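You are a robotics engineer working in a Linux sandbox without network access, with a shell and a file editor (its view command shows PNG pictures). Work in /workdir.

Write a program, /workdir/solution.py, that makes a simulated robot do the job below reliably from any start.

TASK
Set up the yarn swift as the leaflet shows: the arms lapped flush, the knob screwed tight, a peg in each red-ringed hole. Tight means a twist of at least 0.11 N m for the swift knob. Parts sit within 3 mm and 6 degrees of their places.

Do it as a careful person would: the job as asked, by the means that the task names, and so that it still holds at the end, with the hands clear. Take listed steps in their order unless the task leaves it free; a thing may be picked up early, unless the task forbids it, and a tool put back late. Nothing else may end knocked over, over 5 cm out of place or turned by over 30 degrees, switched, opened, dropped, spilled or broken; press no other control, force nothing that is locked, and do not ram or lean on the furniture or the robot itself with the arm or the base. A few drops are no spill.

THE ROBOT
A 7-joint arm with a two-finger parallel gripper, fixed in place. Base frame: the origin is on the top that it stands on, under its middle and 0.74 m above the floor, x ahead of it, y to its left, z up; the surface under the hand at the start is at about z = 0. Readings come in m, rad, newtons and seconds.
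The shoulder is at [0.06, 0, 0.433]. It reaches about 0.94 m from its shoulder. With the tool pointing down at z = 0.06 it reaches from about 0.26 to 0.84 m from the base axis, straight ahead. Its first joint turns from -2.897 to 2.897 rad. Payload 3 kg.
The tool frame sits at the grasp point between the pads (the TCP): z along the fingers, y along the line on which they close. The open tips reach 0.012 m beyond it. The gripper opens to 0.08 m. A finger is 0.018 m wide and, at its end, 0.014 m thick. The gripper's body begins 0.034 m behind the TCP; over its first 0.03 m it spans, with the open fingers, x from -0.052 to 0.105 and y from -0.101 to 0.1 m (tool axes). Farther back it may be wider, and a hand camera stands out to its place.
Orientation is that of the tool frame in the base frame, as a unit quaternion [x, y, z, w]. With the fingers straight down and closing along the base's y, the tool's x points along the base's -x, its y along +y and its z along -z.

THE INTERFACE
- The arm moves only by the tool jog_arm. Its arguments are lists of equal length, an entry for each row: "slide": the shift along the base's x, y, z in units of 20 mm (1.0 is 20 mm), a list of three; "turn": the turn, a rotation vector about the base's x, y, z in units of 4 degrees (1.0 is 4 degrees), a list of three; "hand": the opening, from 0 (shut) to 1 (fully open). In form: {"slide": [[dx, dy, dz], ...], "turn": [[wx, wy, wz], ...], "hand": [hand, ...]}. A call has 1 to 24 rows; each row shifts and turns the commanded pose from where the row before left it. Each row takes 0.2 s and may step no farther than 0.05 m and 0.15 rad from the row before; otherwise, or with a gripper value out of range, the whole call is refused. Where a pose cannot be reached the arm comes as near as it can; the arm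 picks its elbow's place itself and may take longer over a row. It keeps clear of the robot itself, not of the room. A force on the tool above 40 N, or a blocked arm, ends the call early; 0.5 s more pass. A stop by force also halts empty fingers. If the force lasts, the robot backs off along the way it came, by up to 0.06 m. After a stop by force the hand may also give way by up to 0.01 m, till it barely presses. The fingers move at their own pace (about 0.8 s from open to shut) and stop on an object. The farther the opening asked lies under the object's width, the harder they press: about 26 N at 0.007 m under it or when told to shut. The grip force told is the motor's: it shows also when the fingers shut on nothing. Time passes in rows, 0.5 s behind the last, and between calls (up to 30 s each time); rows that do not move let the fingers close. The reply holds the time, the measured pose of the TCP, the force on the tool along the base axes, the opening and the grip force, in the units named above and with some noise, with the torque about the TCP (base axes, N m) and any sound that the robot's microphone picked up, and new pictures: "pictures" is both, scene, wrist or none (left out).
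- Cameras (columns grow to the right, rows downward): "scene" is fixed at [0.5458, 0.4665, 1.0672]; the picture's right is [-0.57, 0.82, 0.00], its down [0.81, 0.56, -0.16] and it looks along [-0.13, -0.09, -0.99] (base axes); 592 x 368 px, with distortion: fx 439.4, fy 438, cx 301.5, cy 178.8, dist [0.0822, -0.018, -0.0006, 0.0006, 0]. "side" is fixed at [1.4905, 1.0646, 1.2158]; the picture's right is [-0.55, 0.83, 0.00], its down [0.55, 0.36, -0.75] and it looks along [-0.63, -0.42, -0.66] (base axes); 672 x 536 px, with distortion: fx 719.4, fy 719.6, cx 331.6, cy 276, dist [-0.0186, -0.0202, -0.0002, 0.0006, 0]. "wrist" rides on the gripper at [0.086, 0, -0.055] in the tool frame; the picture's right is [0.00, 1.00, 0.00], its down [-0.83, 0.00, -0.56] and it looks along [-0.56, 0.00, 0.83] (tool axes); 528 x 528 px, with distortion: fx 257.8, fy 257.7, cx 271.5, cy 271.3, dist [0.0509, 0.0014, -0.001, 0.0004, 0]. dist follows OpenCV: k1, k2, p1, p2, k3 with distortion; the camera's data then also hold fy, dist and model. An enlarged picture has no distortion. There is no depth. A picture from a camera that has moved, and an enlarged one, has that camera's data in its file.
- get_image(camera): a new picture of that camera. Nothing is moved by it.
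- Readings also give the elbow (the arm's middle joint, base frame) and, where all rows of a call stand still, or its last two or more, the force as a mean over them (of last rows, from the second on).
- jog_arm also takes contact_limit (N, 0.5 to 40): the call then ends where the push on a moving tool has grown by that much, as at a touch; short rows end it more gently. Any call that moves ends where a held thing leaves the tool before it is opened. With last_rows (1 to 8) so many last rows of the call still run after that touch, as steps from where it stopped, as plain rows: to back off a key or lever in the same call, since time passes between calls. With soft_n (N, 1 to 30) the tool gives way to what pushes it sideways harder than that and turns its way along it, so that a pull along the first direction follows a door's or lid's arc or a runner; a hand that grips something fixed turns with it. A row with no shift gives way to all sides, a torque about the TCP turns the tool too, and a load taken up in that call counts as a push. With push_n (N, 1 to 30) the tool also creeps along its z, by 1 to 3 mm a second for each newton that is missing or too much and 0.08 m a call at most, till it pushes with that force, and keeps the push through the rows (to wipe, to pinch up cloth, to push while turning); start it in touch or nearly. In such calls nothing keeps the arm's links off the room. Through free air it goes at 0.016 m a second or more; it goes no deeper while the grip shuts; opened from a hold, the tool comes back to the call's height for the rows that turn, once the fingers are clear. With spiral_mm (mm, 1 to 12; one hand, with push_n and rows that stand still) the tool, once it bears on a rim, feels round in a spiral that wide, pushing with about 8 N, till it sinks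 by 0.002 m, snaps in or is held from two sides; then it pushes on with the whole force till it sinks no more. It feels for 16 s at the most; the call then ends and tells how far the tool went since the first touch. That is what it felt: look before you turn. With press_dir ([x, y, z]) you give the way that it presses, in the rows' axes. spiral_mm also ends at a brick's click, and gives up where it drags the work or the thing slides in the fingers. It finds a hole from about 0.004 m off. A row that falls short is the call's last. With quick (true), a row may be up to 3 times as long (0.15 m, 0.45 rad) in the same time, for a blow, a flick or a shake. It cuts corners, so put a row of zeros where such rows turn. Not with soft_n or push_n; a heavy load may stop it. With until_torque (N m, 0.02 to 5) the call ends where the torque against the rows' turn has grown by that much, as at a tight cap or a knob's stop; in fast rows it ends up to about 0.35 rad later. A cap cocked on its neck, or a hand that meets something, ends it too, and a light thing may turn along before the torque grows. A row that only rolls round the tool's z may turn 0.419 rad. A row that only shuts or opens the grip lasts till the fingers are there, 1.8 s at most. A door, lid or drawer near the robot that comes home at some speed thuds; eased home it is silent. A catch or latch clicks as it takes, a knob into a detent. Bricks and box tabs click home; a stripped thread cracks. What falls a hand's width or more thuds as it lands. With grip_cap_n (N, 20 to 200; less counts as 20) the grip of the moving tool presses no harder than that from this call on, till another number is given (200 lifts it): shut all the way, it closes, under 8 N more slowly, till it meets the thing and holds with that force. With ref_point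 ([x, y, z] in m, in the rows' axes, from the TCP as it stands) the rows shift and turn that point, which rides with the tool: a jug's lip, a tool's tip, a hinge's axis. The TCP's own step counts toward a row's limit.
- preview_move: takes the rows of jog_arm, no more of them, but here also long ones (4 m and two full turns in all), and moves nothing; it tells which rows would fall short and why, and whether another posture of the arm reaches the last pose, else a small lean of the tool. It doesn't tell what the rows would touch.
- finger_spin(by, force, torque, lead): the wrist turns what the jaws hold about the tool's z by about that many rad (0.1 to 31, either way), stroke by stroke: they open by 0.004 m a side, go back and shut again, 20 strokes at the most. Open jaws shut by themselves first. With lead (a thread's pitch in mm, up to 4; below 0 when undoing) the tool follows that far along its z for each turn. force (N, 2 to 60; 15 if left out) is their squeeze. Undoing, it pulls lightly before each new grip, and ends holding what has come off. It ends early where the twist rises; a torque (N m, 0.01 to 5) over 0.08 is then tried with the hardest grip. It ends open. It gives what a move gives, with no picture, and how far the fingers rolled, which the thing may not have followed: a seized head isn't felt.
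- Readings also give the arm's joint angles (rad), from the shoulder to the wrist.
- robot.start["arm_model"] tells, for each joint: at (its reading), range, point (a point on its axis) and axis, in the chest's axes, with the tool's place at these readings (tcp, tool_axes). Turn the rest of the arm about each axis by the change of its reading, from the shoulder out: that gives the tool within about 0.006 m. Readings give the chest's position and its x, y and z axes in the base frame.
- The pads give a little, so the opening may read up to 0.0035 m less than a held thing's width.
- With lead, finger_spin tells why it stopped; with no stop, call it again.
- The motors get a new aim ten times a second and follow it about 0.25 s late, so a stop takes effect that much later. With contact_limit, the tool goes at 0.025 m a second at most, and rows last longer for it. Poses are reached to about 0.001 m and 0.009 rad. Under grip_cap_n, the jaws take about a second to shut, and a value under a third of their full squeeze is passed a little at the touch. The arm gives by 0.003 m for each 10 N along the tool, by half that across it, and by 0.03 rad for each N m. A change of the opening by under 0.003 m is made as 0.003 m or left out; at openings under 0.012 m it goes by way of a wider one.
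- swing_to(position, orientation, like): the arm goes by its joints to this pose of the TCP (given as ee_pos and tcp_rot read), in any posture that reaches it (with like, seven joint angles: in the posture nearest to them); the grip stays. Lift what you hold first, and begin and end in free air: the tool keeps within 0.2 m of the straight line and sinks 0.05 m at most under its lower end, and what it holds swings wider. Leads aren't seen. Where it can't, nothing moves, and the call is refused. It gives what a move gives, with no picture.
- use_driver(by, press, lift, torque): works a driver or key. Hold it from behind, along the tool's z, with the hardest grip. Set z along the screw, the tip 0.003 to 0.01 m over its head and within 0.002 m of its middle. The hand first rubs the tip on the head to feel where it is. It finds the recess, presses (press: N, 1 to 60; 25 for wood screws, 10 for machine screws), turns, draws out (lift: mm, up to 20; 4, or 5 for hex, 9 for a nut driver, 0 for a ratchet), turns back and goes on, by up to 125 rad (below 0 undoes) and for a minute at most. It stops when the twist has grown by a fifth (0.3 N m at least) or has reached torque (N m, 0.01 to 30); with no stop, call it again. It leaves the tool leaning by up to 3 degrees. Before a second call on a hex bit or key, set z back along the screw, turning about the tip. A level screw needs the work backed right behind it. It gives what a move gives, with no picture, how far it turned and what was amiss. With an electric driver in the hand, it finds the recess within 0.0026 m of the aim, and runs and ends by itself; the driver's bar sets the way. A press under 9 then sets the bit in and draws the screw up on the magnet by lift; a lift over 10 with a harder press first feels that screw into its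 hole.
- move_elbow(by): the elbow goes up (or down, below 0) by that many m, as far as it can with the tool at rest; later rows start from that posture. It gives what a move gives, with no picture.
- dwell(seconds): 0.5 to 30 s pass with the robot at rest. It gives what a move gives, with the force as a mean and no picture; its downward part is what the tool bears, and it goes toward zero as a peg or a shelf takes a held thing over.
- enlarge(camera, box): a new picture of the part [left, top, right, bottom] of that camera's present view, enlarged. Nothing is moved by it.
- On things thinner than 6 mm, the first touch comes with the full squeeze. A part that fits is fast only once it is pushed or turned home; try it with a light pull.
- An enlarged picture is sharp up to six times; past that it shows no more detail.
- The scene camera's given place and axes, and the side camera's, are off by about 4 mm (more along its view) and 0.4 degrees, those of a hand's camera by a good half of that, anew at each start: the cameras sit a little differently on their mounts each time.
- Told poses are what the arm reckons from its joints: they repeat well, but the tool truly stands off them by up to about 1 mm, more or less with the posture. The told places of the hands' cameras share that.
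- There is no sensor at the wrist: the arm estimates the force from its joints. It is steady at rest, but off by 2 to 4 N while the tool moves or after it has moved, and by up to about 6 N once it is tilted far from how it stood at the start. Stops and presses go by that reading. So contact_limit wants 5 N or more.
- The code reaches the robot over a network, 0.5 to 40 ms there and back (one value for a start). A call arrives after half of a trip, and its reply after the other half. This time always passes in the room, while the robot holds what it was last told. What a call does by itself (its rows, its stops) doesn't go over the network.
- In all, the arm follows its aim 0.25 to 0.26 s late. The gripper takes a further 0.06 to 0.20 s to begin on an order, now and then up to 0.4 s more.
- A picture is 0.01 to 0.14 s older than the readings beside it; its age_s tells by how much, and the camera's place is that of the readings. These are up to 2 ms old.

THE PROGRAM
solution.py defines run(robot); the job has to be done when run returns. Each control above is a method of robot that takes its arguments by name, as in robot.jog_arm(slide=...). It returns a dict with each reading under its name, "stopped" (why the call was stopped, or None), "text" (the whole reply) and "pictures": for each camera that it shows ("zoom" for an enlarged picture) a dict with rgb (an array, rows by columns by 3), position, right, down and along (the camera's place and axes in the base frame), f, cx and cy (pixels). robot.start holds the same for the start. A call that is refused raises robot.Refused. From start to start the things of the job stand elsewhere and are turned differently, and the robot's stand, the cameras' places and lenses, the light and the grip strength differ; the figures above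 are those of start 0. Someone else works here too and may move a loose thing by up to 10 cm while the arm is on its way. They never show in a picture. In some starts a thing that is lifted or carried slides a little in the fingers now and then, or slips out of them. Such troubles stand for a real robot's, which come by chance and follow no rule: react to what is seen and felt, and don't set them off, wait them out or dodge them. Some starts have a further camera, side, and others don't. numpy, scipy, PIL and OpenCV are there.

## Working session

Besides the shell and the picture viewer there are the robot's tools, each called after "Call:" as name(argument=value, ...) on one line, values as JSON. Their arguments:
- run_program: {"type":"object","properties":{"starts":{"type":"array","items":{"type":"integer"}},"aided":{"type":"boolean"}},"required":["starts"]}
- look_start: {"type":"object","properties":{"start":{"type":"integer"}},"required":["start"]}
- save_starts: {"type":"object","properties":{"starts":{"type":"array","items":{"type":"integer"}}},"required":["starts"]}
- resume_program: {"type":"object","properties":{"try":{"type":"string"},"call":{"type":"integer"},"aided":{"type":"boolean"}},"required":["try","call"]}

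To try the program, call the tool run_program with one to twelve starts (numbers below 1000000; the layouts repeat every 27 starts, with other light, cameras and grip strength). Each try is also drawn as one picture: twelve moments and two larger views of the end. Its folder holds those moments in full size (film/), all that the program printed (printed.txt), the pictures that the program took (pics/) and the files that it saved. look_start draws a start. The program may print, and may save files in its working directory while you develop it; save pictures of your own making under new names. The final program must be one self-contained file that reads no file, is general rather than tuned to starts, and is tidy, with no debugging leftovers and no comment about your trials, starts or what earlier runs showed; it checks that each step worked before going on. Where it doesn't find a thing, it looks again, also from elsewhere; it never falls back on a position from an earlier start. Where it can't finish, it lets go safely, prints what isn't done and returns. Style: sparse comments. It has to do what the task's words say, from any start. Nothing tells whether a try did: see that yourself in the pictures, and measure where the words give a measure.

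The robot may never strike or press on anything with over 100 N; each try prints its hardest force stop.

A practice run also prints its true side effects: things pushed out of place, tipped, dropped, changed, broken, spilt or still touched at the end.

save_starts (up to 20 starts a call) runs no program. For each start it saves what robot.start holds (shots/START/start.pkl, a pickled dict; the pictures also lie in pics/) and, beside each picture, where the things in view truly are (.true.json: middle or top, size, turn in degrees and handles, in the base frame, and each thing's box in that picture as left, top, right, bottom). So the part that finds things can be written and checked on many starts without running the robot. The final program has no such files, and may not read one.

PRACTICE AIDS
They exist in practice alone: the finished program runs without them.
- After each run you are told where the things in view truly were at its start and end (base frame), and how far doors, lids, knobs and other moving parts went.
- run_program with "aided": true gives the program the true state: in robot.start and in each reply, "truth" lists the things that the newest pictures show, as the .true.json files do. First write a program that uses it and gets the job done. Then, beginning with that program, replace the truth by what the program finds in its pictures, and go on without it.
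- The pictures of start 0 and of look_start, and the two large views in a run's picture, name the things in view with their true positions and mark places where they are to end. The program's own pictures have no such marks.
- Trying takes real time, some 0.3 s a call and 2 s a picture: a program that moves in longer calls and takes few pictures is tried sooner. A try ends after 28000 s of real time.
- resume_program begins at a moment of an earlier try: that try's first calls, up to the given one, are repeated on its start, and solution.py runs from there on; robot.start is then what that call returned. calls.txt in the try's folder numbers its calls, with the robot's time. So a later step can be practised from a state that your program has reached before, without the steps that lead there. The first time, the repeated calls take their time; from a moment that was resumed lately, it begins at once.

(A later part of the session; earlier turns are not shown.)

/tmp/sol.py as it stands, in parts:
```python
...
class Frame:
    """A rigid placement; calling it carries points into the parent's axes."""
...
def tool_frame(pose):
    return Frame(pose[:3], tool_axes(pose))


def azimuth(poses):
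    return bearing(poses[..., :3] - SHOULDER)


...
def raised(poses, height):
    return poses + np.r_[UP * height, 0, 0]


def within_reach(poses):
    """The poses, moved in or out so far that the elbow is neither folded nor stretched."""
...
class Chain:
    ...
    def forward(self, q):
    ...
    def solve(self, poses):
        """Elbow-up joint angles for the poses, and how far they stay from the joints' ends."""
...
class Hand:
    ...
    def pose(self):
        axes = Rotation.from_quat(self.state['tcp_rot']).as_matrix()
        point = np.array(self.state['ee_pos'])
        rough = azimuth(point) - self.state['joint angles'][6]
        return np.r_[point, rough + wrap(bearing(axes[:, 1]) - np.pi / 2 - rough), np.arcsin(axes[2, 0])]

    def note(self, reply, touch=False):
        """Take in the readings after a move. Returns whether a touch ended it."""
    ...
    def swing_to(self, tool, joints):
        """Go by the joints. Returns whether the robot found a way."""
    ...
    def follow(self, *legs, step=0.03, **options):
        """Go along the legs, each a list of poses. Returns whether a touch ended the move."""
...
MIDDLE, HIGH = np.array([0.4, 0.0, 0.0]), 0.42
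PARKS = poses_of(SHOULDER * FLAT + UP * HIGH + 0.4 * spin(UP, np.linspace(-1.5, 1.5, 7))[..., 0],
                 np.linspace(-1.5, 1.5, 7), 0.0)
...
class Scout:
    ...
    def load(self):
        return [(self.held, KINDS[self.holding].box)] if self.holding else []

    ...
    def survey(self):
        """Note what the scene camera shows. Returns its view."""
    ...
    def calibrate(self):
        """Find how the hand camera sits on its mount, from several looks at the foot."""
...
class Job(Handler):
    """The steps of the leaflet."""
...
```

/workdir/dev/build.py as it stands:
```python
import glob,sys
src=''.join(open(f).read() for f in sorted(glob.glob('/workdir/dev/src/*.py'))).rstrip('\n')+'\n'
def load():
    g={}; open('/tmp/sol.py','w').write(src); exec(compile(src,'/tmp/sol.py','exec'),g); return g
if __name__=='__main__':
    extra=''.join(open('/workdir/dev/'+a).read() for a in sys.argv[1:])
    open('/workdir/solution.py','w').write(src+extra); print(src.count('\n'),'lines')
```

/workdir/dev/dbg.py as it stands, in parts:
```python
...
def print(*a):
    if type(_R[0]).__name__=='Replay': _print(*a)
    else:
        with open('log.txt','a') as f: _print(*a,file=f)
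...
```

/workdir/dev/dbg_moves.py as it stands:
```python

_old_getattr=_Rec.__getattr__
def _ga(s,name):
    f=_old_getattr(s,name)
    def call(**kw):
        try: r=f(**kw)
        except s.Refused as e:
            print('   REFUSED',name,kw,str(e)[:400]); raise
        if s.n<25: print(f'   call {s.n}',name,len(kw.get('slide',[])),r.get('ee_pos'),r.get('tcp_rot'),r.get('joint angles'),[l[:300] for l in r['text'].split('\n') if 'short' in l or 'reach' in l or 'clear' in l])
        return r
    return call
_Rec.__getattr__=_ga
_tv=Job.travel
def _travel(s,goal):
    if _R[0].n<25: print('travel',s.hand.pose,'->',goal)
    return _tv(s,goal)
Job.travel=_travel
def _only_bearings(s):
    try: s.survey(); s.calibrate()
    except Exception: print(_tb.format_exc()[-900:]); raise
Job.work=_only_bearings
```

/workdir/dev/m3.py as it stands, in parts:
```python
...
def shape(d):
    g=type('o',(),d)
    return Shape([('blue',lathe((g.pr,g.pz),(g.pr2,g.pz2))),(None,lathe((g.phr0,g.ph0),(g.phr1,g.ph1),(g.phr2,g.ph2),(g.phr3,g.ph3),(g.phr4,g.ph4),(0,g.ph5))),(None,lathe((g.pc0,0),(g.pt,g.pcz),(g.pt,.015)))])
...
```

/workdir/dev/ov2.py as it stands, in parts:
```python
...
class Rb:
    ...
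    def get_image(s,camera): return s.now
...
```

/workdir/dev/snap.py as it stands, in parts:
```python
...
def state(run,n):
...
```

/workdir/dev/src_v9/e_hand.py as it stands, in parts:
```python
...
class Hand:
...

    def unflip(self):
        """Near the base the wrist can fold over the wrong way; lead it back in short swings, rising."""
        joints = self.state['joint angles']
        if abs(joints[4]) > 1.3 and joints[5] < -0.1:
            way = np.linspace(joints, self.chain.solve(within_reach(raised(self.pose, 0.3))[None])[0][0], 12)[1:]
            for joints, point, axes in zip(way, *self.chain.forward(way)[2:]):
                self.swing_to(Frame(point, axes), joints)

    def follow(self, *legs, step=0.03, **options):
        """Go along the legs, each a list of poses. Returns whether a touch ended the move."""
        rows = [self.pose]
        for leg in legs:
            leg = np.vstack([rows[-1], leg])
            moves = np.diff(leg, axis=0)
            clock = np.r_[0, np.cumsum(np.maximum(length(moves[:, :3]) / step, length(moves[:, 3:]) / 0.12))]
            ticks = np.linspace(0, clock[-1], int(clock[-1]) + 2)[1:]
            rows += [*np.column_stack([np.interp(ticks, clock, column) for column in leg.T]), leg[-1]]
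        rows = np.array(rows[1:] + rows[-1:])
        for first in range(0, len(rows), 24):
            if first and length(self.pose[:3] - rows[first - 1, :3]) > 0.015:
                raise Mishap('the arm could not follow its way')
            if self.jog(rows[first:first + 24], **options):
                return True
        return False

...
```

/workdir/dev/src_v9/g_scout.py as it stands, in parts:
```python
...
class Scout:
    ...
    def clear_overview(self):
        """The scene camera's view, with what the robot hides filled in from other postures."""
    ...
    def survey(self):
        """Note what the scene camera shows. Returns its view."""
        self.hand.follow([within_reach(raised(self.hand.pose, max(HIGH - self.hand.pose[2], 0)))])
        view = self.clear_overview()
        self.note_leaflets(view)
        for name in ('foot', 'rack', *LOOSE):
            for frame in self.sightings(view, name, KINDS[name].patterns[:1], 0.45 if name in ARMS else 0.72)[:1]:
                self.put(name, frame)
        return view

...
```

View /tmp/side320.png

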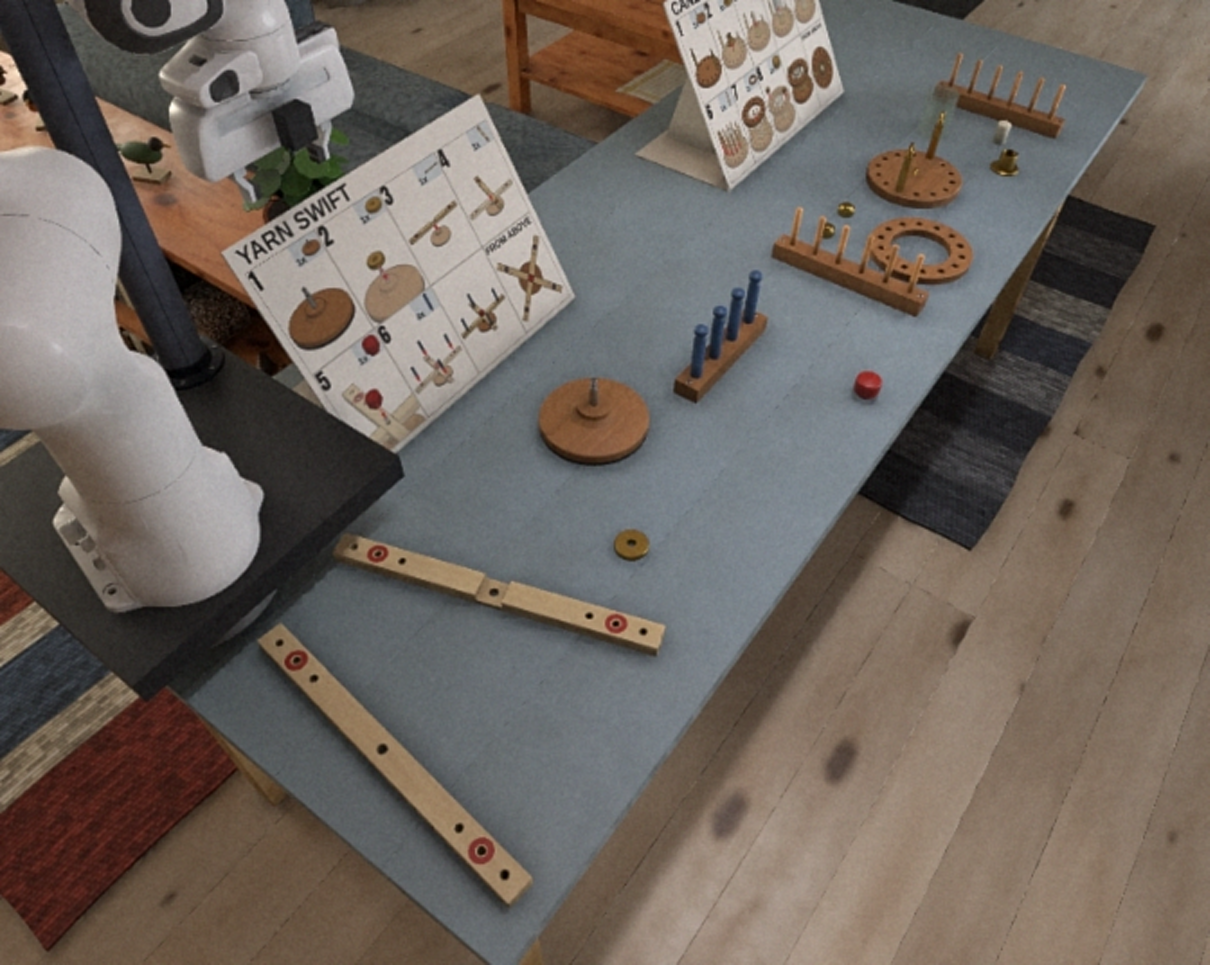

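```bash
cd /workdir/dev; cat > dbg_elbow.py <<'E'

def _only_bearings(s):
    try:
        h=s.hand
        h.follow([within_reach(raised(h.pose, max(HIGH - h.pose[2], 0)))])
        order=np.argsort(abs(azimuth(PARKS)-azimuth(h.pose)))
        for k in order[:4]:
            print('park',k)
            if h.swing_to(tool_frame(PARKS[k]),h.chain.solve(PARKS[k][None])[0][0]): break
        else:
            for k in order[:4]:
                print('short to park',k)
                way=np.linspace(h.state['joint angles'],h.chain.solve(PARKS[k][None])[0][0],12)[1:]
                if all(h.swing_to(Frame(p,a),j) for j,p,a in zip(way,*h.chain.forward(way)[2:])): break
        s.survey(); s.calibrate()
    except Exception: print(_tb.format_exc()[-900:]); raise
Job.work=_only_bearings
E
python3 build.py dbg.py dbg_moves.py dbg_elbow.py
```

```text
1893 lines
```

Call:
run_program(starts=[320], aided=true)

```text
start 320: the program ran to its end; ended at 19 s after 25 calls; force stops 0; side effects: none; picture: runs/096_start320/film.png
truly, at the start (base frame, m): swift foot middle [0.234, 0.457, 0.041], turned 90.0 degrees; thrust ring middle [0.382, 0.328, 0.005], turned -92.0 degrees; swift arm middle [0.3, 0.184, 0.009], turned -162.0 degrees; swift arm middle [0.334, -0.02, 0.009], turned 174.0 degrees; yarn peg middle [0.3, 0.593, 0.057], turned 90.0 degrees; yarn peg middle [0.3, 0.638, 0.057], turned 90.0 degrees; yarn peg middle [0.3, 0.683, 0.057], turned 90.0 degrees; yarn peg middle [0.3, 0.728, 0.057], turned 90.0 degrees; swift knob middle [0.488, 0.718, 0.014], turned -78.0 degrees; leaflet middle [-0.033, 0.434, 0.133], turned 91.0 degrees; potted geranium middle [-0.35, 0.51, 0.11], turned 0.0 degrees
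truly, at the end (base frame, m): swift foot middle [0.234, 0.457, 0.041], turned 90.0 degrees; thrust ring middle [0.382, 0.328, 0.005], turned -92.0 degrees; swift arm middle [0.3, 0.184, 0.009], turned -162.0 degrees; swift arm middle [0.334, -0.02, 0.009], turned 174.0 degrees; yarn peg middle [0.3, 0.593, 0.057], turned 90.0 degrees; yarn peg middle [0.3, 0.638, 0.057], turned 90.0 degrees; yarn peg middle [0.3, 0.683, 0.057], turned 90.0 degrees; yarn peg middle [0.3, 0.728, 0.057], turned 90.0 degrees; swift knob middle [0.488, 0.718, 0.014], turned -78.0 degrees; leaflet middle [-0.033, 0.434, 0.133], turned 91.0 degrees
```

```bash
cd /workdir/dev; python3 build.py; cd ../runs; d=$(ls -d *_start320 | tail -1); echo $d; cat $d/log.txt | cut -c1-330 | head -70
```

```text
1893 lines
096_start320
   call 1 jog_arm 6 [-0.0827, 0.3253, 0.4205] [0.0, 1.0, 0.0, 0.0] [0.902, -1.025, 0.92, 2.609, 0.764, 1.386, 1.326] []
park 6
   REFUSED swing_to {'position': [0.08829488066708122, 0.3989979946416218, 0.42], 'like': [1.5004035866102563, -0.43932487671472176, 1.0417846336756173e-05, 2.5508400928781207, 0.00014647467620366287, 1.0300728149517477, 0.0004555777069638866], 'orientation': [-0.6816387600233341, 0.731688868873821, 0.0, 0.0]} it found no way th
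park 5
   REFUSED swing_to {'position': [0.27612092234725594, 0.33658839392315865, 0.42], 'like': [1.0002119572706767, -0.43958550423986387, 6.849835048841717e-06, 2.5510588057608503, 0.00014470267519657617, 1.030114729690412, 0.00026162651135636973], 'orientation': [-0.47942553860420295, 0.8775825618903726, 0.0, 0.0]} it found no way 
park 4
   REFUSED swing_to {'position': [0.41103302475614906, 0.1917702154416812, 0.42], 'like': [0.49995160955435325, -0.4396895619502438, 2.0005378001270592e-06, 2.5511461122426344, 0.00014229454212174466, 1.030131481044114, -1.8718114720677871e-06], 'orientation': [-0.2474039592545229, 0.9689124217106447, 0.0, 0.0]} it found no way 
park 3
   REFUSED swing_to {'position': [0.46, 0.0, 0.42], 'like': [-0.00031363258777101507, -0.439611510776369, -2.939729058624458e-06, 2.5510806260385595, 0.00013984346293067175, 1.0301189161950053, -0.0002703217658519761], 'orientation': [0.0, 1.0, 0.0, 0.0]} it found no way there; nothing moved
short to park 6
   REFUSED swing_to {'position': [-0.0732676496137055, 0.3283976834966659, 0.4370820674650842], 'like': [0.9564003260554779, -0.9717568069740655, 0.8363645834405761, 2.6037127357161927, 0.6945587704251095, 1.3536429831774315, 1.205495961609724], 'orientation': [-0.07281395410794424, 0.9972764258352982, 0.009795803725541063, -0.0
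short to park 5
   REFUSED swing_to {'position': [-0.05820119532777651, 0.33412016135931594, 0.4370787498408024], 'like': [0.9109283597518797, -0.9717805003854421, 0.8363642590759136, 2.6037326187055316, 0.6945586093341087, 1.3536467936082193, 1.2054783296828506], 'orientation': [-0.050125763844983455, 0.9986739376044412, 0.00993999659902359, -
short to park 4
   REFUSED swing_to {'position': [-0.04289126269218292, 0.3391554906724929, 0.437077501862628], 'like': [0.865450146323123, -0.9717899601772948, 0.8363638182307092, 2.603740555658421, 0.6945583904129202, 1.3536483164585558, 1.2054543752898663], 'orientation': [-0.027415283464421243, 0.9995552312123134, 0.01007925060533256, -0.00
short to park 3
   REFUSED swing_to {'position': [-0.027371479786365248, 0.3434934296778606, 0.4370786286931131], 'like': [0.8199714879465663, -0.9717828646160335, 0.8363633691155401, 2.6037346023671417, 0.6945581675875392, 1.353647174199546, 1.205429970748559], 'orientation': [-0.004694833909295628, 0.9999200911128954, 0.010213761851401158, -0
 > survey[] #1 t1.8
   call 2 jog_arm 3 [-0.0827, 0.3253, 0.4204] [0.0, 1.0, 0.0, 0.0] [0.902, -1.025, 0.92, 2.609, 0.764, 1.386, 1.326] []
   call 3 get_image 0 None None None []
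survey[] #3 ->  
    foot [232. 456.   0.] y0.0 t[0. 0.]
    rack [304. 664.   0.] y90.0 t[0. 0.]
    peg 1 [304.  596.5   9. ] y90.0 t[0. 0.]
    peg 2 [304.  641.5   9. ] y90.0 t[0. 0.]
    peg 3 [304.  686.5   9. ] y90.0 t[0. 0.]
    peg 4 [304.  731.5   9. ] y90.0 t[0. 0.]
    lower arm [300. 180.   0.] y18.0 t[0. 0.]
    upper arm [336. -24.   0.] y172.5 t[0. 0.]
    ring [384. 328.   0.] y0.0 t[0. 0.]
    knob [492. 720.   0.] y0.0 t[0. 0.]
    fixtures [(316, array([-0.05,  0.44,  0.12]))] q[0.89, 0.7, 0.47, 0.66, 0.43]
 > calibrate[] #3 t3.0
travel [-0.0827  0.3253  0.4204  0.      0.    ] -> [0.232  0.456  0.245  0.3268 0.    ]
   call 4 jog_arm 3 [-0.0827, 0.3253, 0.4204] [0.0, 1.0, 0.0, 0.0] [0.902, -1.025, 0.92, 2.609, 0.764, 1.386, 1.326] []
   REFUSED swing_to {'position': [-0.015184157885553523, 0.48001900905173067, 0.4136], 'like': [1.7264319383408986, -0.1633954912790982, 7.301784490577944e-06, 2.303379440345534, 0.00014643713529098005, 1.0016039564424917, 1.6175622711121633], 'orientation': [-0.05443493016855808, 0.9985173200188088, 0.0, 0.0]} it found no way t
   #5 t11.0 jog_arm [-0.0562, 0.3857, 0.4176] F [2.4, -0.1, 0.1] op 0.0801 None ["out of reach, approached as far as the arm can: row 3 (row 3: the arm would meet the robot's body; short by 0.019 m and "]  [0.311, -1.482, 1.084, 2.428, 1.134, 1.813, 0.911]
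   call 5 jog_arm 8 [-0.0562, 0.3857, 0.4176] [-0.019, 1.0, -0.001, 0.0] [0.311, -1.482, 1.084, 2.428, 1.134, 1.813, 0.911] ["out of reach, approached as far as the arm can: row 3 (row 3: the arm would meet the robot's body; short by 0.019 m and 0.017 rad)"]
   REFUSED swing_to {'position': [0.11430754555733863, 0.5271268829108265, 0.4068], 'like': [1.4683535240391663, -0.02715360346097527, 6.05372325741106e-06, 2.166354224594554, 0.00014651590941738553, 1.0023873277651212, 1.2505610502957702], 'orientation': [-0.10870844117463911, 0.9940736767550884, 0.0, 0.0]} it found no way ther
   #6 t11.7 jog_arm [-0.0564, 0.3854, 0.4177] F [2.4, -0.1, 0.1] op 0.0801 None ["out of reach, approached as far as the arm can: row 1 (row 1: the arm would meet the robot's body; short by 0.028 m and "]  [0.312, -1.484, 1.084, 2.428, 1.136, 1.812, 0.913]
   call 6 jog_arm 10 [-0.0564, 0.3854, 0.4177] [-0.019, 1.0, 0.0, 0.0] [0.312, -1.484, 1.084, 2.428, 1.136, 1.812, 0.913] ["out of reach, approached as far as the arm can: row 1 (row 1: the arm would meet the robot's body; short by 0.028 m and 0.017 rad)"]
   REFUSED swing_to {'position': [0.2320000000000001, 0.456, 0.4], 'like': [1.2103050589300477, -0.14344912931797335, 6.3444297716599914e-06, 2.318847241667303, 0.00014633286592950558, 0.9661898748964571, 0.8835881007687824], 'orientation': [-0.1626595925216879, 0.9866822472106602, 0.0, 0.0]} it found no way there; nothing moved
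   #7 t12.4 jog_arm [-0.0563, 0.3854, 0.4177] F [2.3, -0.1, 0.1] op 0.0801 None ["out of reach, approached as far as the arm can: row 1 (row 1: the arm would meet the robot's body; short by 0.03 m and 0"]  [0.312, -1.484, 1.084, 2.428, 1.136, 1.812, 0.913]
   call 7 jog_arm 12 [-0.0563, 0.3854, 0.4177] [-0.019, 1.0, 0.0, 0.0] [0.312, -1.484, 1.084, 2.428, 1.136, 1.812, 0.913] ["out of reach, approached as far as the arm can: row 1 (row 1: the arm would meet the robot's body; short by 0.03 m and 0.035 rad)"]
   #8 t13.1 jog_arm [-0.0563, 0.3854, 0.4177] F [2.4, -0.1, 0.1] op 0.0801 None ["out of reach, approached as far as the arm can: row 1 (row 1: the arm would meet the robot's body; short by 0.028 m and "]  [0.312, -1.484, 1.084, 2.428, 1.136, 1.812, 0.913]
   call 8 jog_arm 18 [-0.0563, 0.3854, 0.4177] [-0.019, 1.0, 0.0, 0.0] [0.312, -1.484, 1.084, 2.428, 1.136, 1.812, 0.913] ["out of reach, approached as far as the arm can: row 1 (row 1: the arm would meet the robot's body; short by 0.028 m and 0.035 rad)"]
   #9 t13.8 jog_arm [-0.0563, 0.3854, 0.4177] F [2.4, -0.1, 0.1] op 0.0801 None ["out of reach, approached as far as the arm can: row 1 (row 1: the arm would meet the robot's body; short by 0.029 m and "]  [0.312, -1.484, 1.084, 2.428, 1.136, 1.812, 0.913]
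   call 9 jog_arm 14 [-0.0563, 0.3854, 0.4177] [-0.019, 1.0, 0.0, 0.0] [0.312, -1.484, 1.084, 2.428, 1.136, 1.812, 0.913] ["out of reach, approached as far as the arm can: row 1 (row 1: the arm would meet the robot's body; short by 0.029 m and 0.017 rad)"]
   #10 t14.5 jog_arm [-0.0563, 0.3854, 0.4177] F [2.4, -0.2, 0.1] op 0.0801 None ["out of reach, approached as far as the arm can: row 1 (row 1: the arm would meet the robot's body; short by 0.029 m and "]  [0.312, -1.484, 1.084, 2.428, 1.136, 1.812, 0.913]
   call 10 jog_arm 14 [-0.0563, 0.3854, 0.4177] [-0.019, 1.0, 0.0, 0.0] [0.312, -1.484, 1.084, 2.428, 1.136, 1.812, 0.913] ["out of reach, approached as far as the arm can: row 1 (row 1: the arm would meet the robot's body; short by 0.029 m and 0.017 rad)"]
   #11 t15.2 jog_arm [-0.0563, 0.3854, 0.4177] F [2.4, -0.1, 0.1] op 0.0801 None ["out of reach, approached as far as the arm can: row 1 (row 1: the arm would meet the robot's body; short by 0.029 m and "]  [0.312, -1.484, 1.084, 2.428, 1.136, 1.812, 0.913]
   call 11 jog_arm 14 [-0.0563, 0.3854, 0.4177] [-0.019, 1.0, 0.0, 0.0] [0.312, -1.484, 1.084, 2.428, 1.136, 1.812, 0.913] ["out of reach, approached as far as the arm can: row 1 (row 1: the arm would meet the robot's body; short by 0.029 m and 0.017 rad)"]
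Traceback (most recent call last):
  File "solution.py", line 2030, in _only_bearings
    s.survey(); s.calibrate()
                ~~~~~~~~~~~^^
  File "solution.py", line 1931, in new
    try: r=old(self,*a,**k)
           ~~~^^^^^^^^^^^^^
  File "solution.py", line 1931, in new
    try: r=old(self,*a,**k)
           ~~~^^^^^^^^^^^^^
  File "solution.py", line 1197, in calibrate
    self.travel(within_reach(raised(low[k], lift)))
    ~~~~~~~~~~~^^^^^^^^^^^^^^^^^^^^^^^^^^^^^^^^^^^^
  File "solution.py", line 2010, in _travel
    return _tv(s,goal)
  File "solution.py", line 1000, in travel
    self.hand.move(goal)
    ~~~~~~~~~~~~~~^^^^^^
```

```bash
cd /workdir/dev; cat > dbg_elbow.py <<'E'

def _only_bearings(s):
    h=s.hand; r=h.robot
    def pv():
        for d in ([0.2,0,0],[0,0.2,0],[0,0,0.3],[-0.1,0,0],[0.2,0.1,0.2],[0.1,0.2,0.0],[0.3,-0.05,0.1],[0,-0.05,0]):
            n=8
            t=r.r.preview_move(slide=[(np.array(d)/n/0.02).tolist()]*n,turn=[[0,0,0]]*n,hand=[1]*n)['text']
            print('preview',d,t[:330].replace('\n',' | '))
    def joints():
        q0=np.array(h.state['joint angles'])
        for k in range(7):
            for sg in (1,-1):
                q=q0.copy(); q[k]+=0.08*sg
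                _,_,p,a=h.chain.forward(np.array([q,q0]))
                try:
                    o=r.r.swing_to(position=p[0].tolist(),like=q.tolist(),orientation=Rotation.from_matrix(a[0]).as_quat().tolist())
                    print('joint',k+1,sg,'ok',o['joint angles'])
                    o=r.r.swing_to(position=p[1].tolist(),like=q0.tolist(),orientation=Rotation.from_matrix(a[1]).as_quat().tolist())
                    h.note(o)
                except r.Refused as e: print('joint',k+1,sg,'refused',str(e)[:60])
    pv(); joints(); print(h.state['joint angles'])
    r.get_image(camera='side')
    for z in (0.42,0.52,0.6):
        h.follow([raised(h.pose, z - h.pose[2])]); print('at',h.pose,h.state['joint angles'])
        r.get_image(camera='side')
        if h.swing_to(tool_frame(PARKS[5]),h.chain.solve(PARKS[5][None])[0][0]): break
    pv()
Job.work=_only_bearings
Job.stand_down=lambda s:None
E
python3 build.py dbg.py dbg_moves.py dbg_elbow.py
```

```text
1893 lines
```

Call:
run_program(starts=[320], aided=true)

```text
start 320: the program ran to its end; ended at 12 s after 44 calls; force stops 0; side effects: none; picture: runs/097_start320/film.png
truly, at the start (base frame, m): swift foot middle [0.234, 0.457, 0.041], turned 90.0 degrees; thrust ring middle [0.382, 0.328, 0.005], turned -92.0 degrees; swift arm middle [0.3, 0.184, 0.009], turned -162.0 degrees; swift arm middle [0.334, -0.02, 0.009], turned 174.0 degrees; yarn peg middle [0.3, 0.593, 0.057], turned 90.0 degrees; yarn peg middle [0.3, 0.638, 0.057], turned 90.0 degrees; yarn peg middle [0.3, 0.683, 0.057], turned 90.0 degrees; yarn peg middle [0.3, 0.728, 0.057], turned 90.0 degrees; swift knob middle [0.488, 0.718, 0.014], turned -78.0 degrees; leaflet middle [-0.033, 0.434, 0.133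], turned 91.0 degrees; potted geranium middle [-0.35, 0.51, 0.11], turned 0.0 degrees
truly, at the end (base frame, m): swift foot middle [0.234, 0.457, 0.041], turned 90.0 degrees; thrust ring middle [0.382, 0.328, 0.005], turned -92.0 degrees; swift arm middle [0.3, 0.184, 0.009], turned -162.0 degrees; swift arm middle [0.334, -0.02, 0.009], turned 174.0 degrees; yarn peg middle [0.3, 0.593, 0.057], turned 90.0 degrees; yarn peg middle [0.3, 0.638, 0.057], turned 90.0 degrees; yarn peg middle [0.3, 0.683, 0.057], turned 90.0 degrees; yarn peg middle [0.3, 0.728, 0.057], turned 90.0 degrees; swift knob middle [0.488, 0.718, 0.014], turned -78.0 degrees
```

```bash
cd /workdir/dev; python3 build.py; cd ../runs; d=$(ls -d *_start320 | tail -1); echo $d; cat $d/log.txt | cut -c1-380 | head -70; ls $d/pics
```

```text
1893 lines
097_start320
preview [0.2, 0, 0] would fall short: row 3, 4, 5, 6, 7, 8 (row 3: the arm would meet the robot's body; short by 0.013 m and 0.0 rad; another posture of the arm reaches the last pose)
preview [0, 0.2, 0] every row is in reach
preview [0, 0, 0.3] every row is in reach
preview [-0.1, 0, 0] would fall short: row 3, 4, 5, 6, 7, 8 (row 3: the arm would meet the robot's body; short by 0.01 m and 0.0 rad; no clear posture reaches the last pose from here; it does with the tool turned by [-0.262, 0.0, 0.0] rad about the base axes)
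preview [0.2, 0.1, 0.2] would fall short: row 3, 4, 5, 6, 7, 8 (row 3: the arm would meet the robot's body; short by 0.037 m and 0.0 rad; another posture of the arm reaches the last pose)
preview [0.1, 0.2, 0.0] would fall short: row 3, 4, 5, 6, 7, 8 (row 3: the arm would meet the robot's body; short by 0.017 m and 0.0 rad; another posture of the arm reaches the last pose)
preview [0.3, -0.05, 0.1] would fall short: row 2, 3, 4, 5, 6, 7, 8 (row 2: the arm would meet the robot's body; short by 0.01 m and 0.0 rad; another posture of the arm reaches the last pose)
preview [0, -0.05, 0] would fall short: row 2, 3, 4, 5, 6, 7, 8 (row 2: the arm would meet the robot's body; short by 0.006 m and 0.0 rad; another posture of the arm reaches the last pose)
joint 1 1 refused it found no way there; nothing moved
joint 1 -1 refused it found no way there; nothing moved
joint 2 1 refused it found no way there; nothing moved
joint 2 -1 refused it found no way there; nothing moved
joint 3 1 refused it found no way there; nothing moved
joint 3 -1 refused it found no way there; nothing moved
joint 4 1 refused it found no way there; nothing moved
joint 4 -1 ok [0.892, -0.867, 1.166, 2.669, 0.92, 1.073, 1.309]
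joint 5 1 refused it found no way there; nothing moved
joint 5 -1 ok [0.892, -0.873, 1.162, 2.751, 0.852, 1.079, 1.302]
joint 6 1 ok [0.897, -0.876, 1.164, 2.754, 0.932, 1.15, 1.3]
joint 6 -1 ok [0.881, -0.897, 1.175, 2.749, 0.949, 1.011, 1.286]
joint 7 1 refused it found no way there; nothing moved
joint 7 -1 refused it found no way there; nothing moved
[0.895, -0.876, 1.166, 2.754, 0.934, 1.07, 1.3]
   call 1 get_image 0 None None None []
   call 2 jog_arm 6 [-0.0823, 0.3248, 0.4201] [-0.002, 1.0, -0.003, 0.001] [0.916, -1.005, 0.913, 2.609, 0.747, 1.375, 1.335] []
at [-0.0823  0.3248  0.4201  0.004  -0.002 ] [0.916, -1.005, 0.913, 2.609, 0.747, 1.375, 1.335]
   call 3 get_image 0 None None None []
   REFUSED swing_to {'position': [0.27612092234725594, 0.33658839392315865, 0.42], 'like': [1.0002119572706767, -0.43958550423986387, 6.849835048841717e-06, 2.5510588057608503, 0.00014470267519657617, 1.030114729690412, 0.00026162651135636973], 'orientation': [-0.47942553860420295, 0.8775825618903726, 0.0, 0.0]} it found no way there; nothing moved
   call 4 jog_arm 6 [-0.0827, 0.3253, 0.5202] [-0.001, 1.0, 0.001, 0.0] [0.833, -1.047, 0.775, 2.398, 0.653, 1.62, 1.325] []
at [-0.0827  0.3253  0.5202  0.002  -0.    ] [0.833, -1.047, 0.775, 2.398, 0.653, 1.62, 1.325]
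   call 5 get_image 0 None None None []
   REFUSED swing_to {'position': [0.27612092234725594, 0.33658839392315865, 0.42], 'like': [1.0002119572706767, -0.43958550423986387, 6.849835048841717e-06, 2.5510588057608503, 0.00014470267519657617, 1.030114729690412, 0.00026162651135636973], 'orientation': [-0.47942553860420295, 0.8775825618903726, 0.0, 0.0]} it found no way there; nothing moved
   call 6 jog_arm 5 [-0.0821, 0.325, 0.5997] [-0.002, 1.0, 0.001, 0.0] [0.735, -1.019, 0.705, 2.182, 0.604, 1.801, 1.309] []
at [-0.0821  0.325   0.5997  0.004  -0.    ] [0.735, -1.019, 0.705, 2.182, 0.604, 1.801, 1.309]
   call 7 get_image 0 None None None []
   REFUSED swing_to {'position': [0.27612092234725594, 0.33658839392315865, 0.42], 'like': [1.0002119572706767, -0.43958550423986387, 6.849835048841717e-06, 2.5510588057608503, 0.00014470267519657617, 1.030114729690412, 0.00026162651135636973], 'orientation': [-0.47942553860420295, 0.8775825618903726, 0.0, 0.0]} it found no way there; nothing moved
preview [0.2, 0, 0] would fall short: row 2, 3, 4, 5, 6, 7, 8 (row 2: the arm would meet the robot's body; short by 0.013 m and 0.0 rad; another posture of the arm reaches the last pose)
preview [0, 0.2, 0] would fall short: row 5, 6, 7, 8 (row 5: the arm would meet the robot's body; short by 0.008 m and 0.0 rad; another posture of the arm reaches the last pose)
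preview [0, 0, 0.3] would fall short: row 1, 2, 3, 4, 5, 6, 7, 8 (row 1: the arm would meet the robot's body; short by 0.009 m and 0.0 rad; no clear posture reaches the last pose from here; it does with the tool turned by [0.367, 0.367, 0.0] rad about the base axes)
preview [-0.1, 0, 0] every row is in reach
preview [0.2, 0.1, 0.2] would fall short: row 2, 3, 4, 5, 6, 7, 8 (row 2: the arm would meet the robot's body; short by 0.037 m and 0.0 rad; another posture of the arm reaches the last pose)
preview [0.1, 0.2, 0.0] would fall short: row 2, 3, 4, 5, 6, 7, 8 (row 2: the arm would meet the robot's body; short by 0.026 m and 0.0 rad; another posture of the arm reaches the last pose)
preview [0.3, -0.05, 0.1] would fall short: row 2, 3, 4, 5, 6, 7, 8 (row 2: the arm would meet the robot's body; short by 0.039 m and 0.0 rad; another posture of the arm reaches the last pose)
preview [0, -0.05, 0] would fall short: row 3, 4, 5, 6, 7, 8 (row 3: the arm would meet the robot's body; short by 0.006 m and 0.0 rad; no clear posture reaches the last pose from here; it does with the tool turned by [-0.262, 0.0, 0.0] rad about the base axes)
calls 7 t 11.8 cpu 0
000_scene.json
000_scene.png
000_side.json
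000_side.png
000_wrist.json
000_wrist.png
028_side.json
028_side.png
030_side.json
030_side.png
034_side.json
034_side.png
037_side.json
037_side.png
```

```bash
cd /workdir; python3 -c "
import cv2,numpy as np,glob,json
ims=[cv2.imread(f'runs/097_start320/pics/{n}_side.png')[:300,:336] for n in ('028','030','034','037')]
top=np.hstack([cv2.resize(i,None,fx=1.2,fy=1.2) for i in ims])
best=[]
for f in glob.glob('shots/*/pics/000_side.json'):
    j=json.load(open(f)); R=np.array([j['right'],j['down'],j['along']]); 
    l=(np.array([[-0.16,0.17,1.0],[-0.16,0.17,0.1]])-j['position'])@R.T; px=l[:,:2]/l[:,2:]*j['f']+[j['cx'],j['cy']]
    if (px>0).all() and (px<[672,536]).all(): best.append((px[0,1],f))
best.sort(reverse=True); print(best[:4])
b=np.hstack([cv2.imread(f.replace('.json','.png')) for _,f in best[:2]]) if len(best)>1 else np.zeros((10,10,3),np.uint8)
W=max(top.shape[1],b.shape[1]); pad=lambda a:np.pad(a,((0,0),(0,W-a.shape[1]),(0,0)))
cv2.imwrite('/tmp/mast.png',np.vstack([pad(top),pad(b)]))
"
```

```text
[]
```

View /tmp/mast.png

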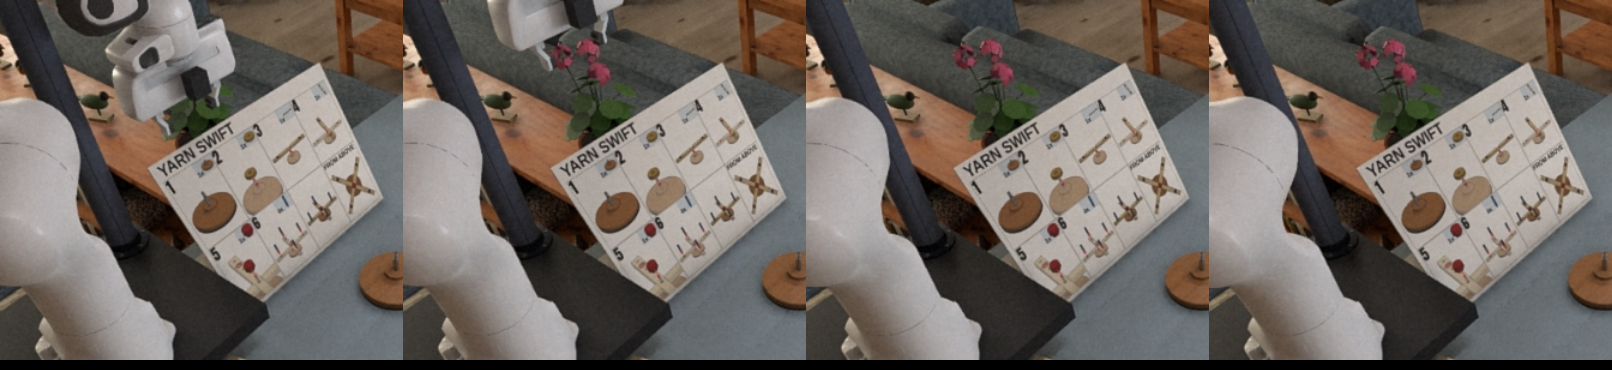

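```bash
cd /workdir/dev; cat > dbg_elbow.py <<'E'

def _only_bearings(s):
    h=s.hand; r=h.robot
    h.follow([within_reach(raised(h.pose, max(HIGH - h.pose[2], 0)))])
    def go(goal,label):
        q0=np.array(h.state['joint angles'])
        way=np.linspace(q0,goal,2+int(abs(goal-q0).max()/0.3))[1:]; done=0
        for q,p,a in zip(way,*h.chain.forward(way)[2:]):
            try:
                o=r.r.swing_to(position=p.tolist(),like=q.tolist(),orientation=Rotation.from_matrix(a).as_quat().tolist()); h.note(o); done+=1
                print(label,'ok',o['joint angles'],o['ee_pos'],o['stopped'])
            except r.Refused as e: print(label,'refused',q,p); last=False
            else: last=True
        return last
    for d1,d3 in ((0,0),(0,0.3),(0.25,0),(0,-0.3),(-0.25,0)):
        q=np.array(h.state['joint angles']) if d1==0==d3 else q00.copy()
        q00=q.copy(); q[0]+=d1; q[2]+=d3; q[3]=1.0; q[5]=1.4
        if go(q,f'up{d1},{d3}'): break
    q=np.array([0,-0.4,0,1.0,0,1.4,0.]); go(q,'over')
    go(h.chain.solve(PARKS[3][None])[0][0],'down')
    r.get_image(camera='side')
Job.work=_only_bearings
Job.stand_down=lambda s:None
E
python3 build.py dbg.py dbg_elbow.py; cat /workdir/shots/320/pics/000_scene.json
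```

```text
1893 lines
{"position": [0.1527, 0.3334, 1.1376], "right": [0.2446, -0.9696, 0.0], "down": [-0.9502, -0.2397, -0.1991], "along": [0.193, 0.0487, -0.98], "f": 455.3, "cx": 301.5, "cy": 178.8, "fy": 453.9, "dist": [0.0822, -0.018, -0.0006, 0.0006, 0], "model": "radial", "age_s": 0.088}
```

Call:
run_program(starts=[320], aided=true)

```text
start 320: the program ran to its end; ended at 21 s after 19 calls; force stops 0; side effects: none; picture: runs/098_start320/film.png
truly, at the start (base frame, m): swift foot middle [0.234, 0.457, 0.041], turned 90.0 degrees; thrust ring middle [0.382, 0.328, 0.005], turned -92.0 degrees; swift arm middle [0.3, 0.184, 0.009], turned -162.0 degrees; swift arm middle [0.334, -0.02, 0.009], turned 174.0 degrees; yarn peg middle [0.3, 0.593, 0.057], turned 90.0 degrees; yarn peg middle [0.3, 0.638, 0.057], turned 90.0 degrees; yarn peg middle [0.3, 0.683, 0.057], turned 90.0 degrees; yarn peg middle [0.3, 0.728, 0.057], turned 90.0 degrees; swift knob middle [0.488, 0.718, 0.014], turned -78.0 degrees; leaflet middle [-0.033, 0.434, 0.133], turned 91.0 degrees; potted geranium middle [-0.35, 0.51, 0.11], turned 0.0 degrees
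truly, at the end (base frame, m): swift foot middle [0.234, 0.457, 0.041], turned 90.0 degrees; thrust ring middle [0.382, 0.328, 0.005], turned -92.0 degrees; swift arm middle [0.3, 0.184, 0.009], turned -162.0 degrees; swift arm middle [0.334, -0.02, 0.009], turned 174.0 degrees; yarn peg middle [0.3, 0.593, 0.057], turned 90.0 degrees; yarn peg middle [0.3, 0.638, 0.057], turned 90.0 degrees; yarn peg middle [0.3, 0.683, 0.057], turned 90.0 degrees; yarn peg middle [0.3, 0.728, 0.057], turned 90.0 degrees; swift knob middle [0.488, 0.718, 0.014], turned -78.0 degrees
```

```bash
cd /workdir/dev; python3 build.py; cd ../runs; d=$(ls -d *_start320 | tail -1); echo $d; cat $d/log.txt | cut -c1-200 | head -70
```

```text
1893 lines
098_start320
up0,0 refused [ 0.904  -1.023   0.92    2.3408  0.763   1.3867  1.326 ] [-0.1712  0.3612  0.5177]
up0,0 refused [ 0.904  -1.023   0.92    2.0727  0.763   1.3893  1.326 ] [-0.264   0.3612  0.6175]
up0,0 ok [1.23, -0.702, 0.923, 1.843, 0.351, 1.201, 1.581] [-0.3554, 0.3255, 0.7124] None
up0,0 ok [1.096, -0.813, 1.009, 1.564, 0.456, 1.264, 1.482] [-0.4368, 0.2558, 0.7955] None
up0,0 ok [0.909, -1.019, 0.925, 1.271, 0.75, 1.393, 1.33] [-0.5053, 0.158, 0.8617] None
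up0,0 ok [0.92, -1.014, 0.935, 1.011, 0.735, 1.386, 1.33] [-0.5532, 0.0391, 0.9053] None
over ok [0.74, -0.883, 0.752, 1.007, 0.586, 1.389, 1.065] [-0.3893, 0.2022, 1.0226] None
over ok [0.55, -0.764, 0.564, 1.002, 0.438, 1.396, 0.798] [-0.1718, 0.2861, 1.1007] None
over ok [0.374, -0.641, 0.377, 0.998, 0.29, 1.398, 0.532] [0.0593, 0.2748, 1.1401] None
over ok [0.199, -0.52, 0.183, 1.002, 0.138, 1.398, 0.269] [0.2593, 0.1712, 1.1412] None
over ok [0.003, -0.403, 0.0, 1.005, -0.007, 1.398, 0.0] [0.3865, 0.0, 1.1128] None
down ok [0.003, -0.417, 0.0, 1.274, -0.007, 1.328, 0.005] [0.4639, 0.0002, 1.0216] None
down ok [0.003, -0.417, 0.0, 1.524, -0.005, 1.272, 0.002] [0.5207, -0.0001, 0.9122] None
down ok [0.003, -0.421, -0.002, 1.778, -0.003, 1.213, 0.003] [0.5503, -0.0001, 0.7904] None
down ok [0.003, -0.429, 0.0, 2.039, -0.003, 1.148, 0.005] [0.5496, 0.0004, 0.6629] None
down ok [0.003, -0.436, -0.002, 2.299, -0.003, 1.084, 0.003] [0.5191, 0.0002, 0.5371] None
down ok [0.003, -0.442, -0.003, 2.552, 0.0, 1.03, 0.0] [0.4595, -0.0001, 0.4202] None
calls 2 t 1.8 cpu 0
```

```bash
cd /workdir/dev; python3 - <<'E'
p='src/e_hand.py'; s=open(p).read()
old=s[s.index("    def unflip(self):"):s.index("    def follow(self")]
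new='''    def lead(self, posture, swings):
        """Go to a posture in short swings, passing over those that are refused."""
        way = np.linspace(self.state['joint angles'], posture, swings + 1)[1:]
        for joints, point, axes in zip(way, *self.chain.forward(way)[2:]):
            self.swing_to(Frame(point, axes), joints)

    def unflip(self):
        """Near the base the wrist can fold over the wrong way; lead it back, rising."""
        joints = self.state['joint angles']
        if abs(joints[4]) > 1.3 and joints[5] < -0.1:
            self.lead(self.chain.solve(within_reach(raised(self.pose, 0.3))[None])[0][0], 11)

    def unhook(self, pose):
        """A forearm that lies behind the stand's mast is raised, turned to the front and lowered to the pose."""
        joints, posture = np.array(self.state['joint angles']), self.chain.solve(pose[None])[0][0]
        if abs(joints[2]) > 0.6 and not self.swing_to(tool_frame(pose), posture):
            behind, ahead = joints.copy(), posture.copy()
            behind[[3, 5]] = ahead[[3, 5]] = 1.1, 0.7
            for stage in (behind, ahead, posture):
                self.lead(stage, 6)

'''
s=s.replace(old,new); open(p,'w').write(s)
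p='src/g_scout.py'; s=open(p).read()
old="""max(HIGH - self.hand.pose[2], 0)))])
        view = self.clear_overview()"""
assert s.count(old)==1
s=s.replace(old,"""max(HIGH - self.hand.pose[2], 0)))])
        self.hand.unhook(PARKS[len(PARKS) // 2])
        view = self.clear_overview()"""); open(p,'w').write(s)
E
grep -n "survey()" src/*.py; python3 build.py dbg.py dbg_moves.py
```

```text
src/g_scout.py:267:        view = self.survey()
1907 lines
```

Call:
run_program(starts=[320], aided=true)

```text
start 320: the program ran to its end; ended at 82 s after 64 calls; force stops 0; side effects: none; picture: runs/099_start320/film.png
truly, at the start (base frame, m): swift foot middle [0.234, 0.457, 0.041], turned 90.0 degrees; thrust ring middle [0.382, 0.328, 0.005], turned -92.0 degrees; swift arm middle [0.3, 0.184, 0.009], turned -162.0 degrees; swift arm middle [0.334, -0.02, 0.009], turned 174.0 degrees; yarn peg middle [0.3, 0.593, 0.057], turned 90.0 degrees; yarn peg middle [0.3, 0.638, 0.057], turned 90.0 degrees; yarn peg middle [0.3, 0.683, 0.057], turned 90.0 degrees; yarn peg middle [0.3, 0.728, 0.057], turned 90.0 degrees; swift knob middle [0.488, 0.718, 0.014], turned -78.0 degrees; leaflet middle [-0.033, 0.434, 0.133], turned 91.0 degrees; potted geranium middle [-0.35, 0.51, 0.11], turned 0.0 degrees
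truly, at the end (base frame, m): swift foot middle [0.234, 0.457, 0.041], turned 90.0 degrees; thrust ring middle [0.382, 0.328, 0.005], turned -92.0 degrees; swift arm middle [0.3, 0.184, 0.009], turned -162.0 degrees; swift arm middle [0.334, -0.02, 0.009], turned 174.0 degrees; yarn peg middle [0.3, 0.593, 0.057], turned 90.0 degrees; yarn peg middle [0.3, 0.638, 0.057], turned 90.0 degrees; yarn peg middle [0.3, 0.683, 0.057], turned 90.0 degrees; yarn peg middle [0.3, 0.728, 0.057], turned 90.0 degrees; swift knob middle [0.488, 0.718, 0.014], turned -78.0 degrees; leaflet middle [-0.033, 0.434, 0.133], turned 91.0 degrees
```

```bash
cd /workdir/dev; python3 build.py; cd ../runs; d=$(ls -d *_start320 | tail -1); echo $d; cat $d/log.txt | cut -c1-200 | head -70
```

```text
1907 lines
099_start320
 > survey[] #0 t0
   call 1 jog_arm 6 [-0.0825, 0.3255, 0.4199] [0.0, 1.0, 0.0, 0.0] [0.902, -1.023, 0.922, 2.609, 0.764, 1.382, 1.326] []
   REFUSED swing_to {'position': [0.46, 0.0, 0.42], 'like': [-0.00031363258777101507, -0.439611510776369, -2.939729058624458e-06, 2.5510806260385595, 0.00013984346293067175, 1.0301189161950053, -0.000
   REFUSED swing_to {'position': [-0.16365865298408008, 0.38149070505022664, 0.5267141504019826], 'like': [0.902, -1.023, 0.922, 2.3575, 0.764, 1.2683333333333333, 1.326], 'orientation': [-0.084587160
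   REFUSED swing_to {'position': [-0.25589441089657927, 0.3969735085532745, 0.64493136539578], 'like': [0.902, -1.023, 0.922, 2.106, 0.764, 1.1546666666666665, 1.326], 'orientation': [-0.1648264257500
   call 2 swing_to 0 [-0.3507, 0.3677, 0.765] [-0.24, 0.871, 0.429, 0.016] [1.096, -0.826, 0.927, 1.881, 0.464, 0.915, 1.496] []
   call 3 swing_to 0 [-0.4393, 0.2935, 0.8758] [-0.306, 0.775, 0.552, 0.001] [0.913, -1.011, 0.929, 1.602, 0.738, 0.923, 1.339] []
   call 4 swing_to 0 [-0.5116, 0.1782, 0.9691] [-0.36, 0.658, 0.661, -0.023] [0.906, -1.019, 0.925, 1.351, 0.744, 0.812, 1.339] []
   call 5 swing_to 0 [-0.5589, 0.0323, 1.0339] [-0.411, 0.52, 0.747, -0.059] [0.909, -1.019, 0.927, 1.105, 0.752, 0.695, 1.325] []
   call 6 swing_to 0 [-0.4253, 0.1586, 1.1259] [-0.341, 0.513, 0.775, 0.139] [0.775, -0.913, 0.782, 1.108, 0.6, 0.689, 1.114] []
   call 7 swing_to 0 [-0.2564, 0.2381, 1.1948] [-0.266, 0.517, 0.736, 0.348] [0.614, -0.826, 0.618, 1.11, 0.494, 0.693, 0.881] []
   call 8 swing_to 0 [-0.0753, 0.2605, 1.2394] [-0.19, 0.533, 0.627, 0.536] [0.454, -0.73, 0.464, 1.103, 0.374, 0.695, 0.665] []
   call 9 swing_to 0 [0.1013, 0.2227, 1.2592] [-0.122, 0.56, 0.456, 0.681] [0.339, -0.628, 0.305, 1.105, 0.215, 0.696, 0.452] []
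   call 10 swing_to 0 [0.2502, 0.1315, 1.2571] [-0.056, 0.594, 0.238, 0.767] [0.166, -0.536, 0.15, 1.101, 0.113, 0.703, 0.222] []
   call 11 swing_to 0 [0.354, 0.0007, 1.2373] [0.001, 0.629, 0.001, 0.778] [0.005, -0.442, 0.0, 1.101, -0.005, 0.7, 0.007] []
   call 12 swing_to 0 [0.4632, 0.0015, 1.1271] [0.0, 0.736, 0.001, 0.677] [0.005, -0.443, 0.0, 1.344, -0.005, 0.75, 0.005] []
   call 13 swing_to 0 [0.5399, 0.001, 0.992] [-0.001, 0.828, -0.001, 0.561] [0.005, -0.443, -0.002, 1.59, -0.005, 0.805, 0.002] []
   call 14 swing_to 0 [0.5786, 0.0006, 0.8443] [0.0, 0.902, 0.0, 0.432] [0.005, -0.442, -0.002, 1.827, -0.003, 0.862, 0.003] []
   call 15 swing_to 0 [0.5765, 0.0004, 0.6922] [-0.001, 0.956, -0.001, 0.295] [0.003, -0.443, -0.002, 2.073, -0.005, 0.913, 0.003] []
   call 16 swing_to 0 [0.5358, 0.0008, 0.5475] [-0.001, 0.989, 0.0, 0.148] [0.005, -0.442, -0.003, 2.311, -0.002, 0.974, 0.002] []
   call 17 swing_to 0 [0.4602, -0.0001, 0.4201] [-0.001, 1.0, 0.001, 0.0] [0.003, -0.438, -0.005, 2.55, 0.0, 1.03, -0.002] []
   call 18 get_image 0 None None None []
travel [ 0.4602 -0.0001  0.4201  0.002  -0.    ] -> [ 0.411  -0.1918  0.42   -0.5     0.    ]
   call 19 jog_arm 3 [0.4603, -0.0001, 0.4201] [-0.001, 1.0, 0.001, -0.001] [0.003, -0.438, -0.005, 2.548, 0.0, 1.031, -0.002] []
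   call 20 swing_to 0 [0.4353, -0.096, 0.4199] [0.124, 0.992, 0.001, 0.001] [-0.244, -0.482, -0.007, 2.587, 0.002, 1.033, -0.003] []
   call 21 swing_to 0 [0.4113, -0.1922, 0.4195] [0.247, 0.969, -0.001, -0.001] [-0.492, -0.436, -0.007, 2.55, -0.005, 1.03, 0.003] []
   call 22 jog_arm 3 [0.411, -0.1911, 0.4207] [0.247, 0.969, 0.001, 0.003] [-0.49, -0.443, -0.009, 2.555, -0.002, 1.026, 0.002] []
   call 23 get_image 0 None None None []
survey[] #23 ->  
    foot [232. 456.   0.] y0.0 t[0. 0.]
    rack [304. 664.   0.] y90.0 t[0. 0.]
    peg 1 [304.  596.5   9. ] y90.0 t[0. 0.]
    peg 2 [304.  641.5   9. ] y90.0 t[0. 0.]
    peg 3 [304.  686.5   9. ] y90.0 t[0. 0.]
    peg 4 [304.  731.5   9. ] y90.0 t[0. 0.]
    lower arm [300. 180.   0.] y18.0 t[0. 0.]
    upper arm [332. -24.   0.] y174.0 t[0. 0.]
    ring [384. 328.   0.] y0.0 t[0. 0.]
    knob [492. 720.   0.] y0.0 t[0. 0.]
    fixtures [(316, array([-0.05,  0.44,  0.12]))] q[0.87, 0.73, 0.49, 0.66, 0.43]
 > calibrate[] #23 t28.8
travel [ 0.411  -0.1911  0.4207 -0.4992 -0.0053] -> [0.232  0.456  0.245  0.3268 0.    ]
   call 24 jog_arm 3 [0.411, -0.1911, 0.4207] [0.247, 0.969, 0.001, 0.003] [-0.49, -0.443, -0.009, 2.555, -0.002, 1.026, 0.002] []
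calibrate[] #57 ->  [ 0.0166 -2.0958  3.9545] [-0.0009 -0.0009 -0.0004] [233.4 456.3   0. ] y-0.4 t[0. 0.] truth [0.234, 0.457, 0.041] y90.0 t0 q[0.97]
> stand_down[] #57 t74.6
calls 61 t 82.5 cpu 7
```

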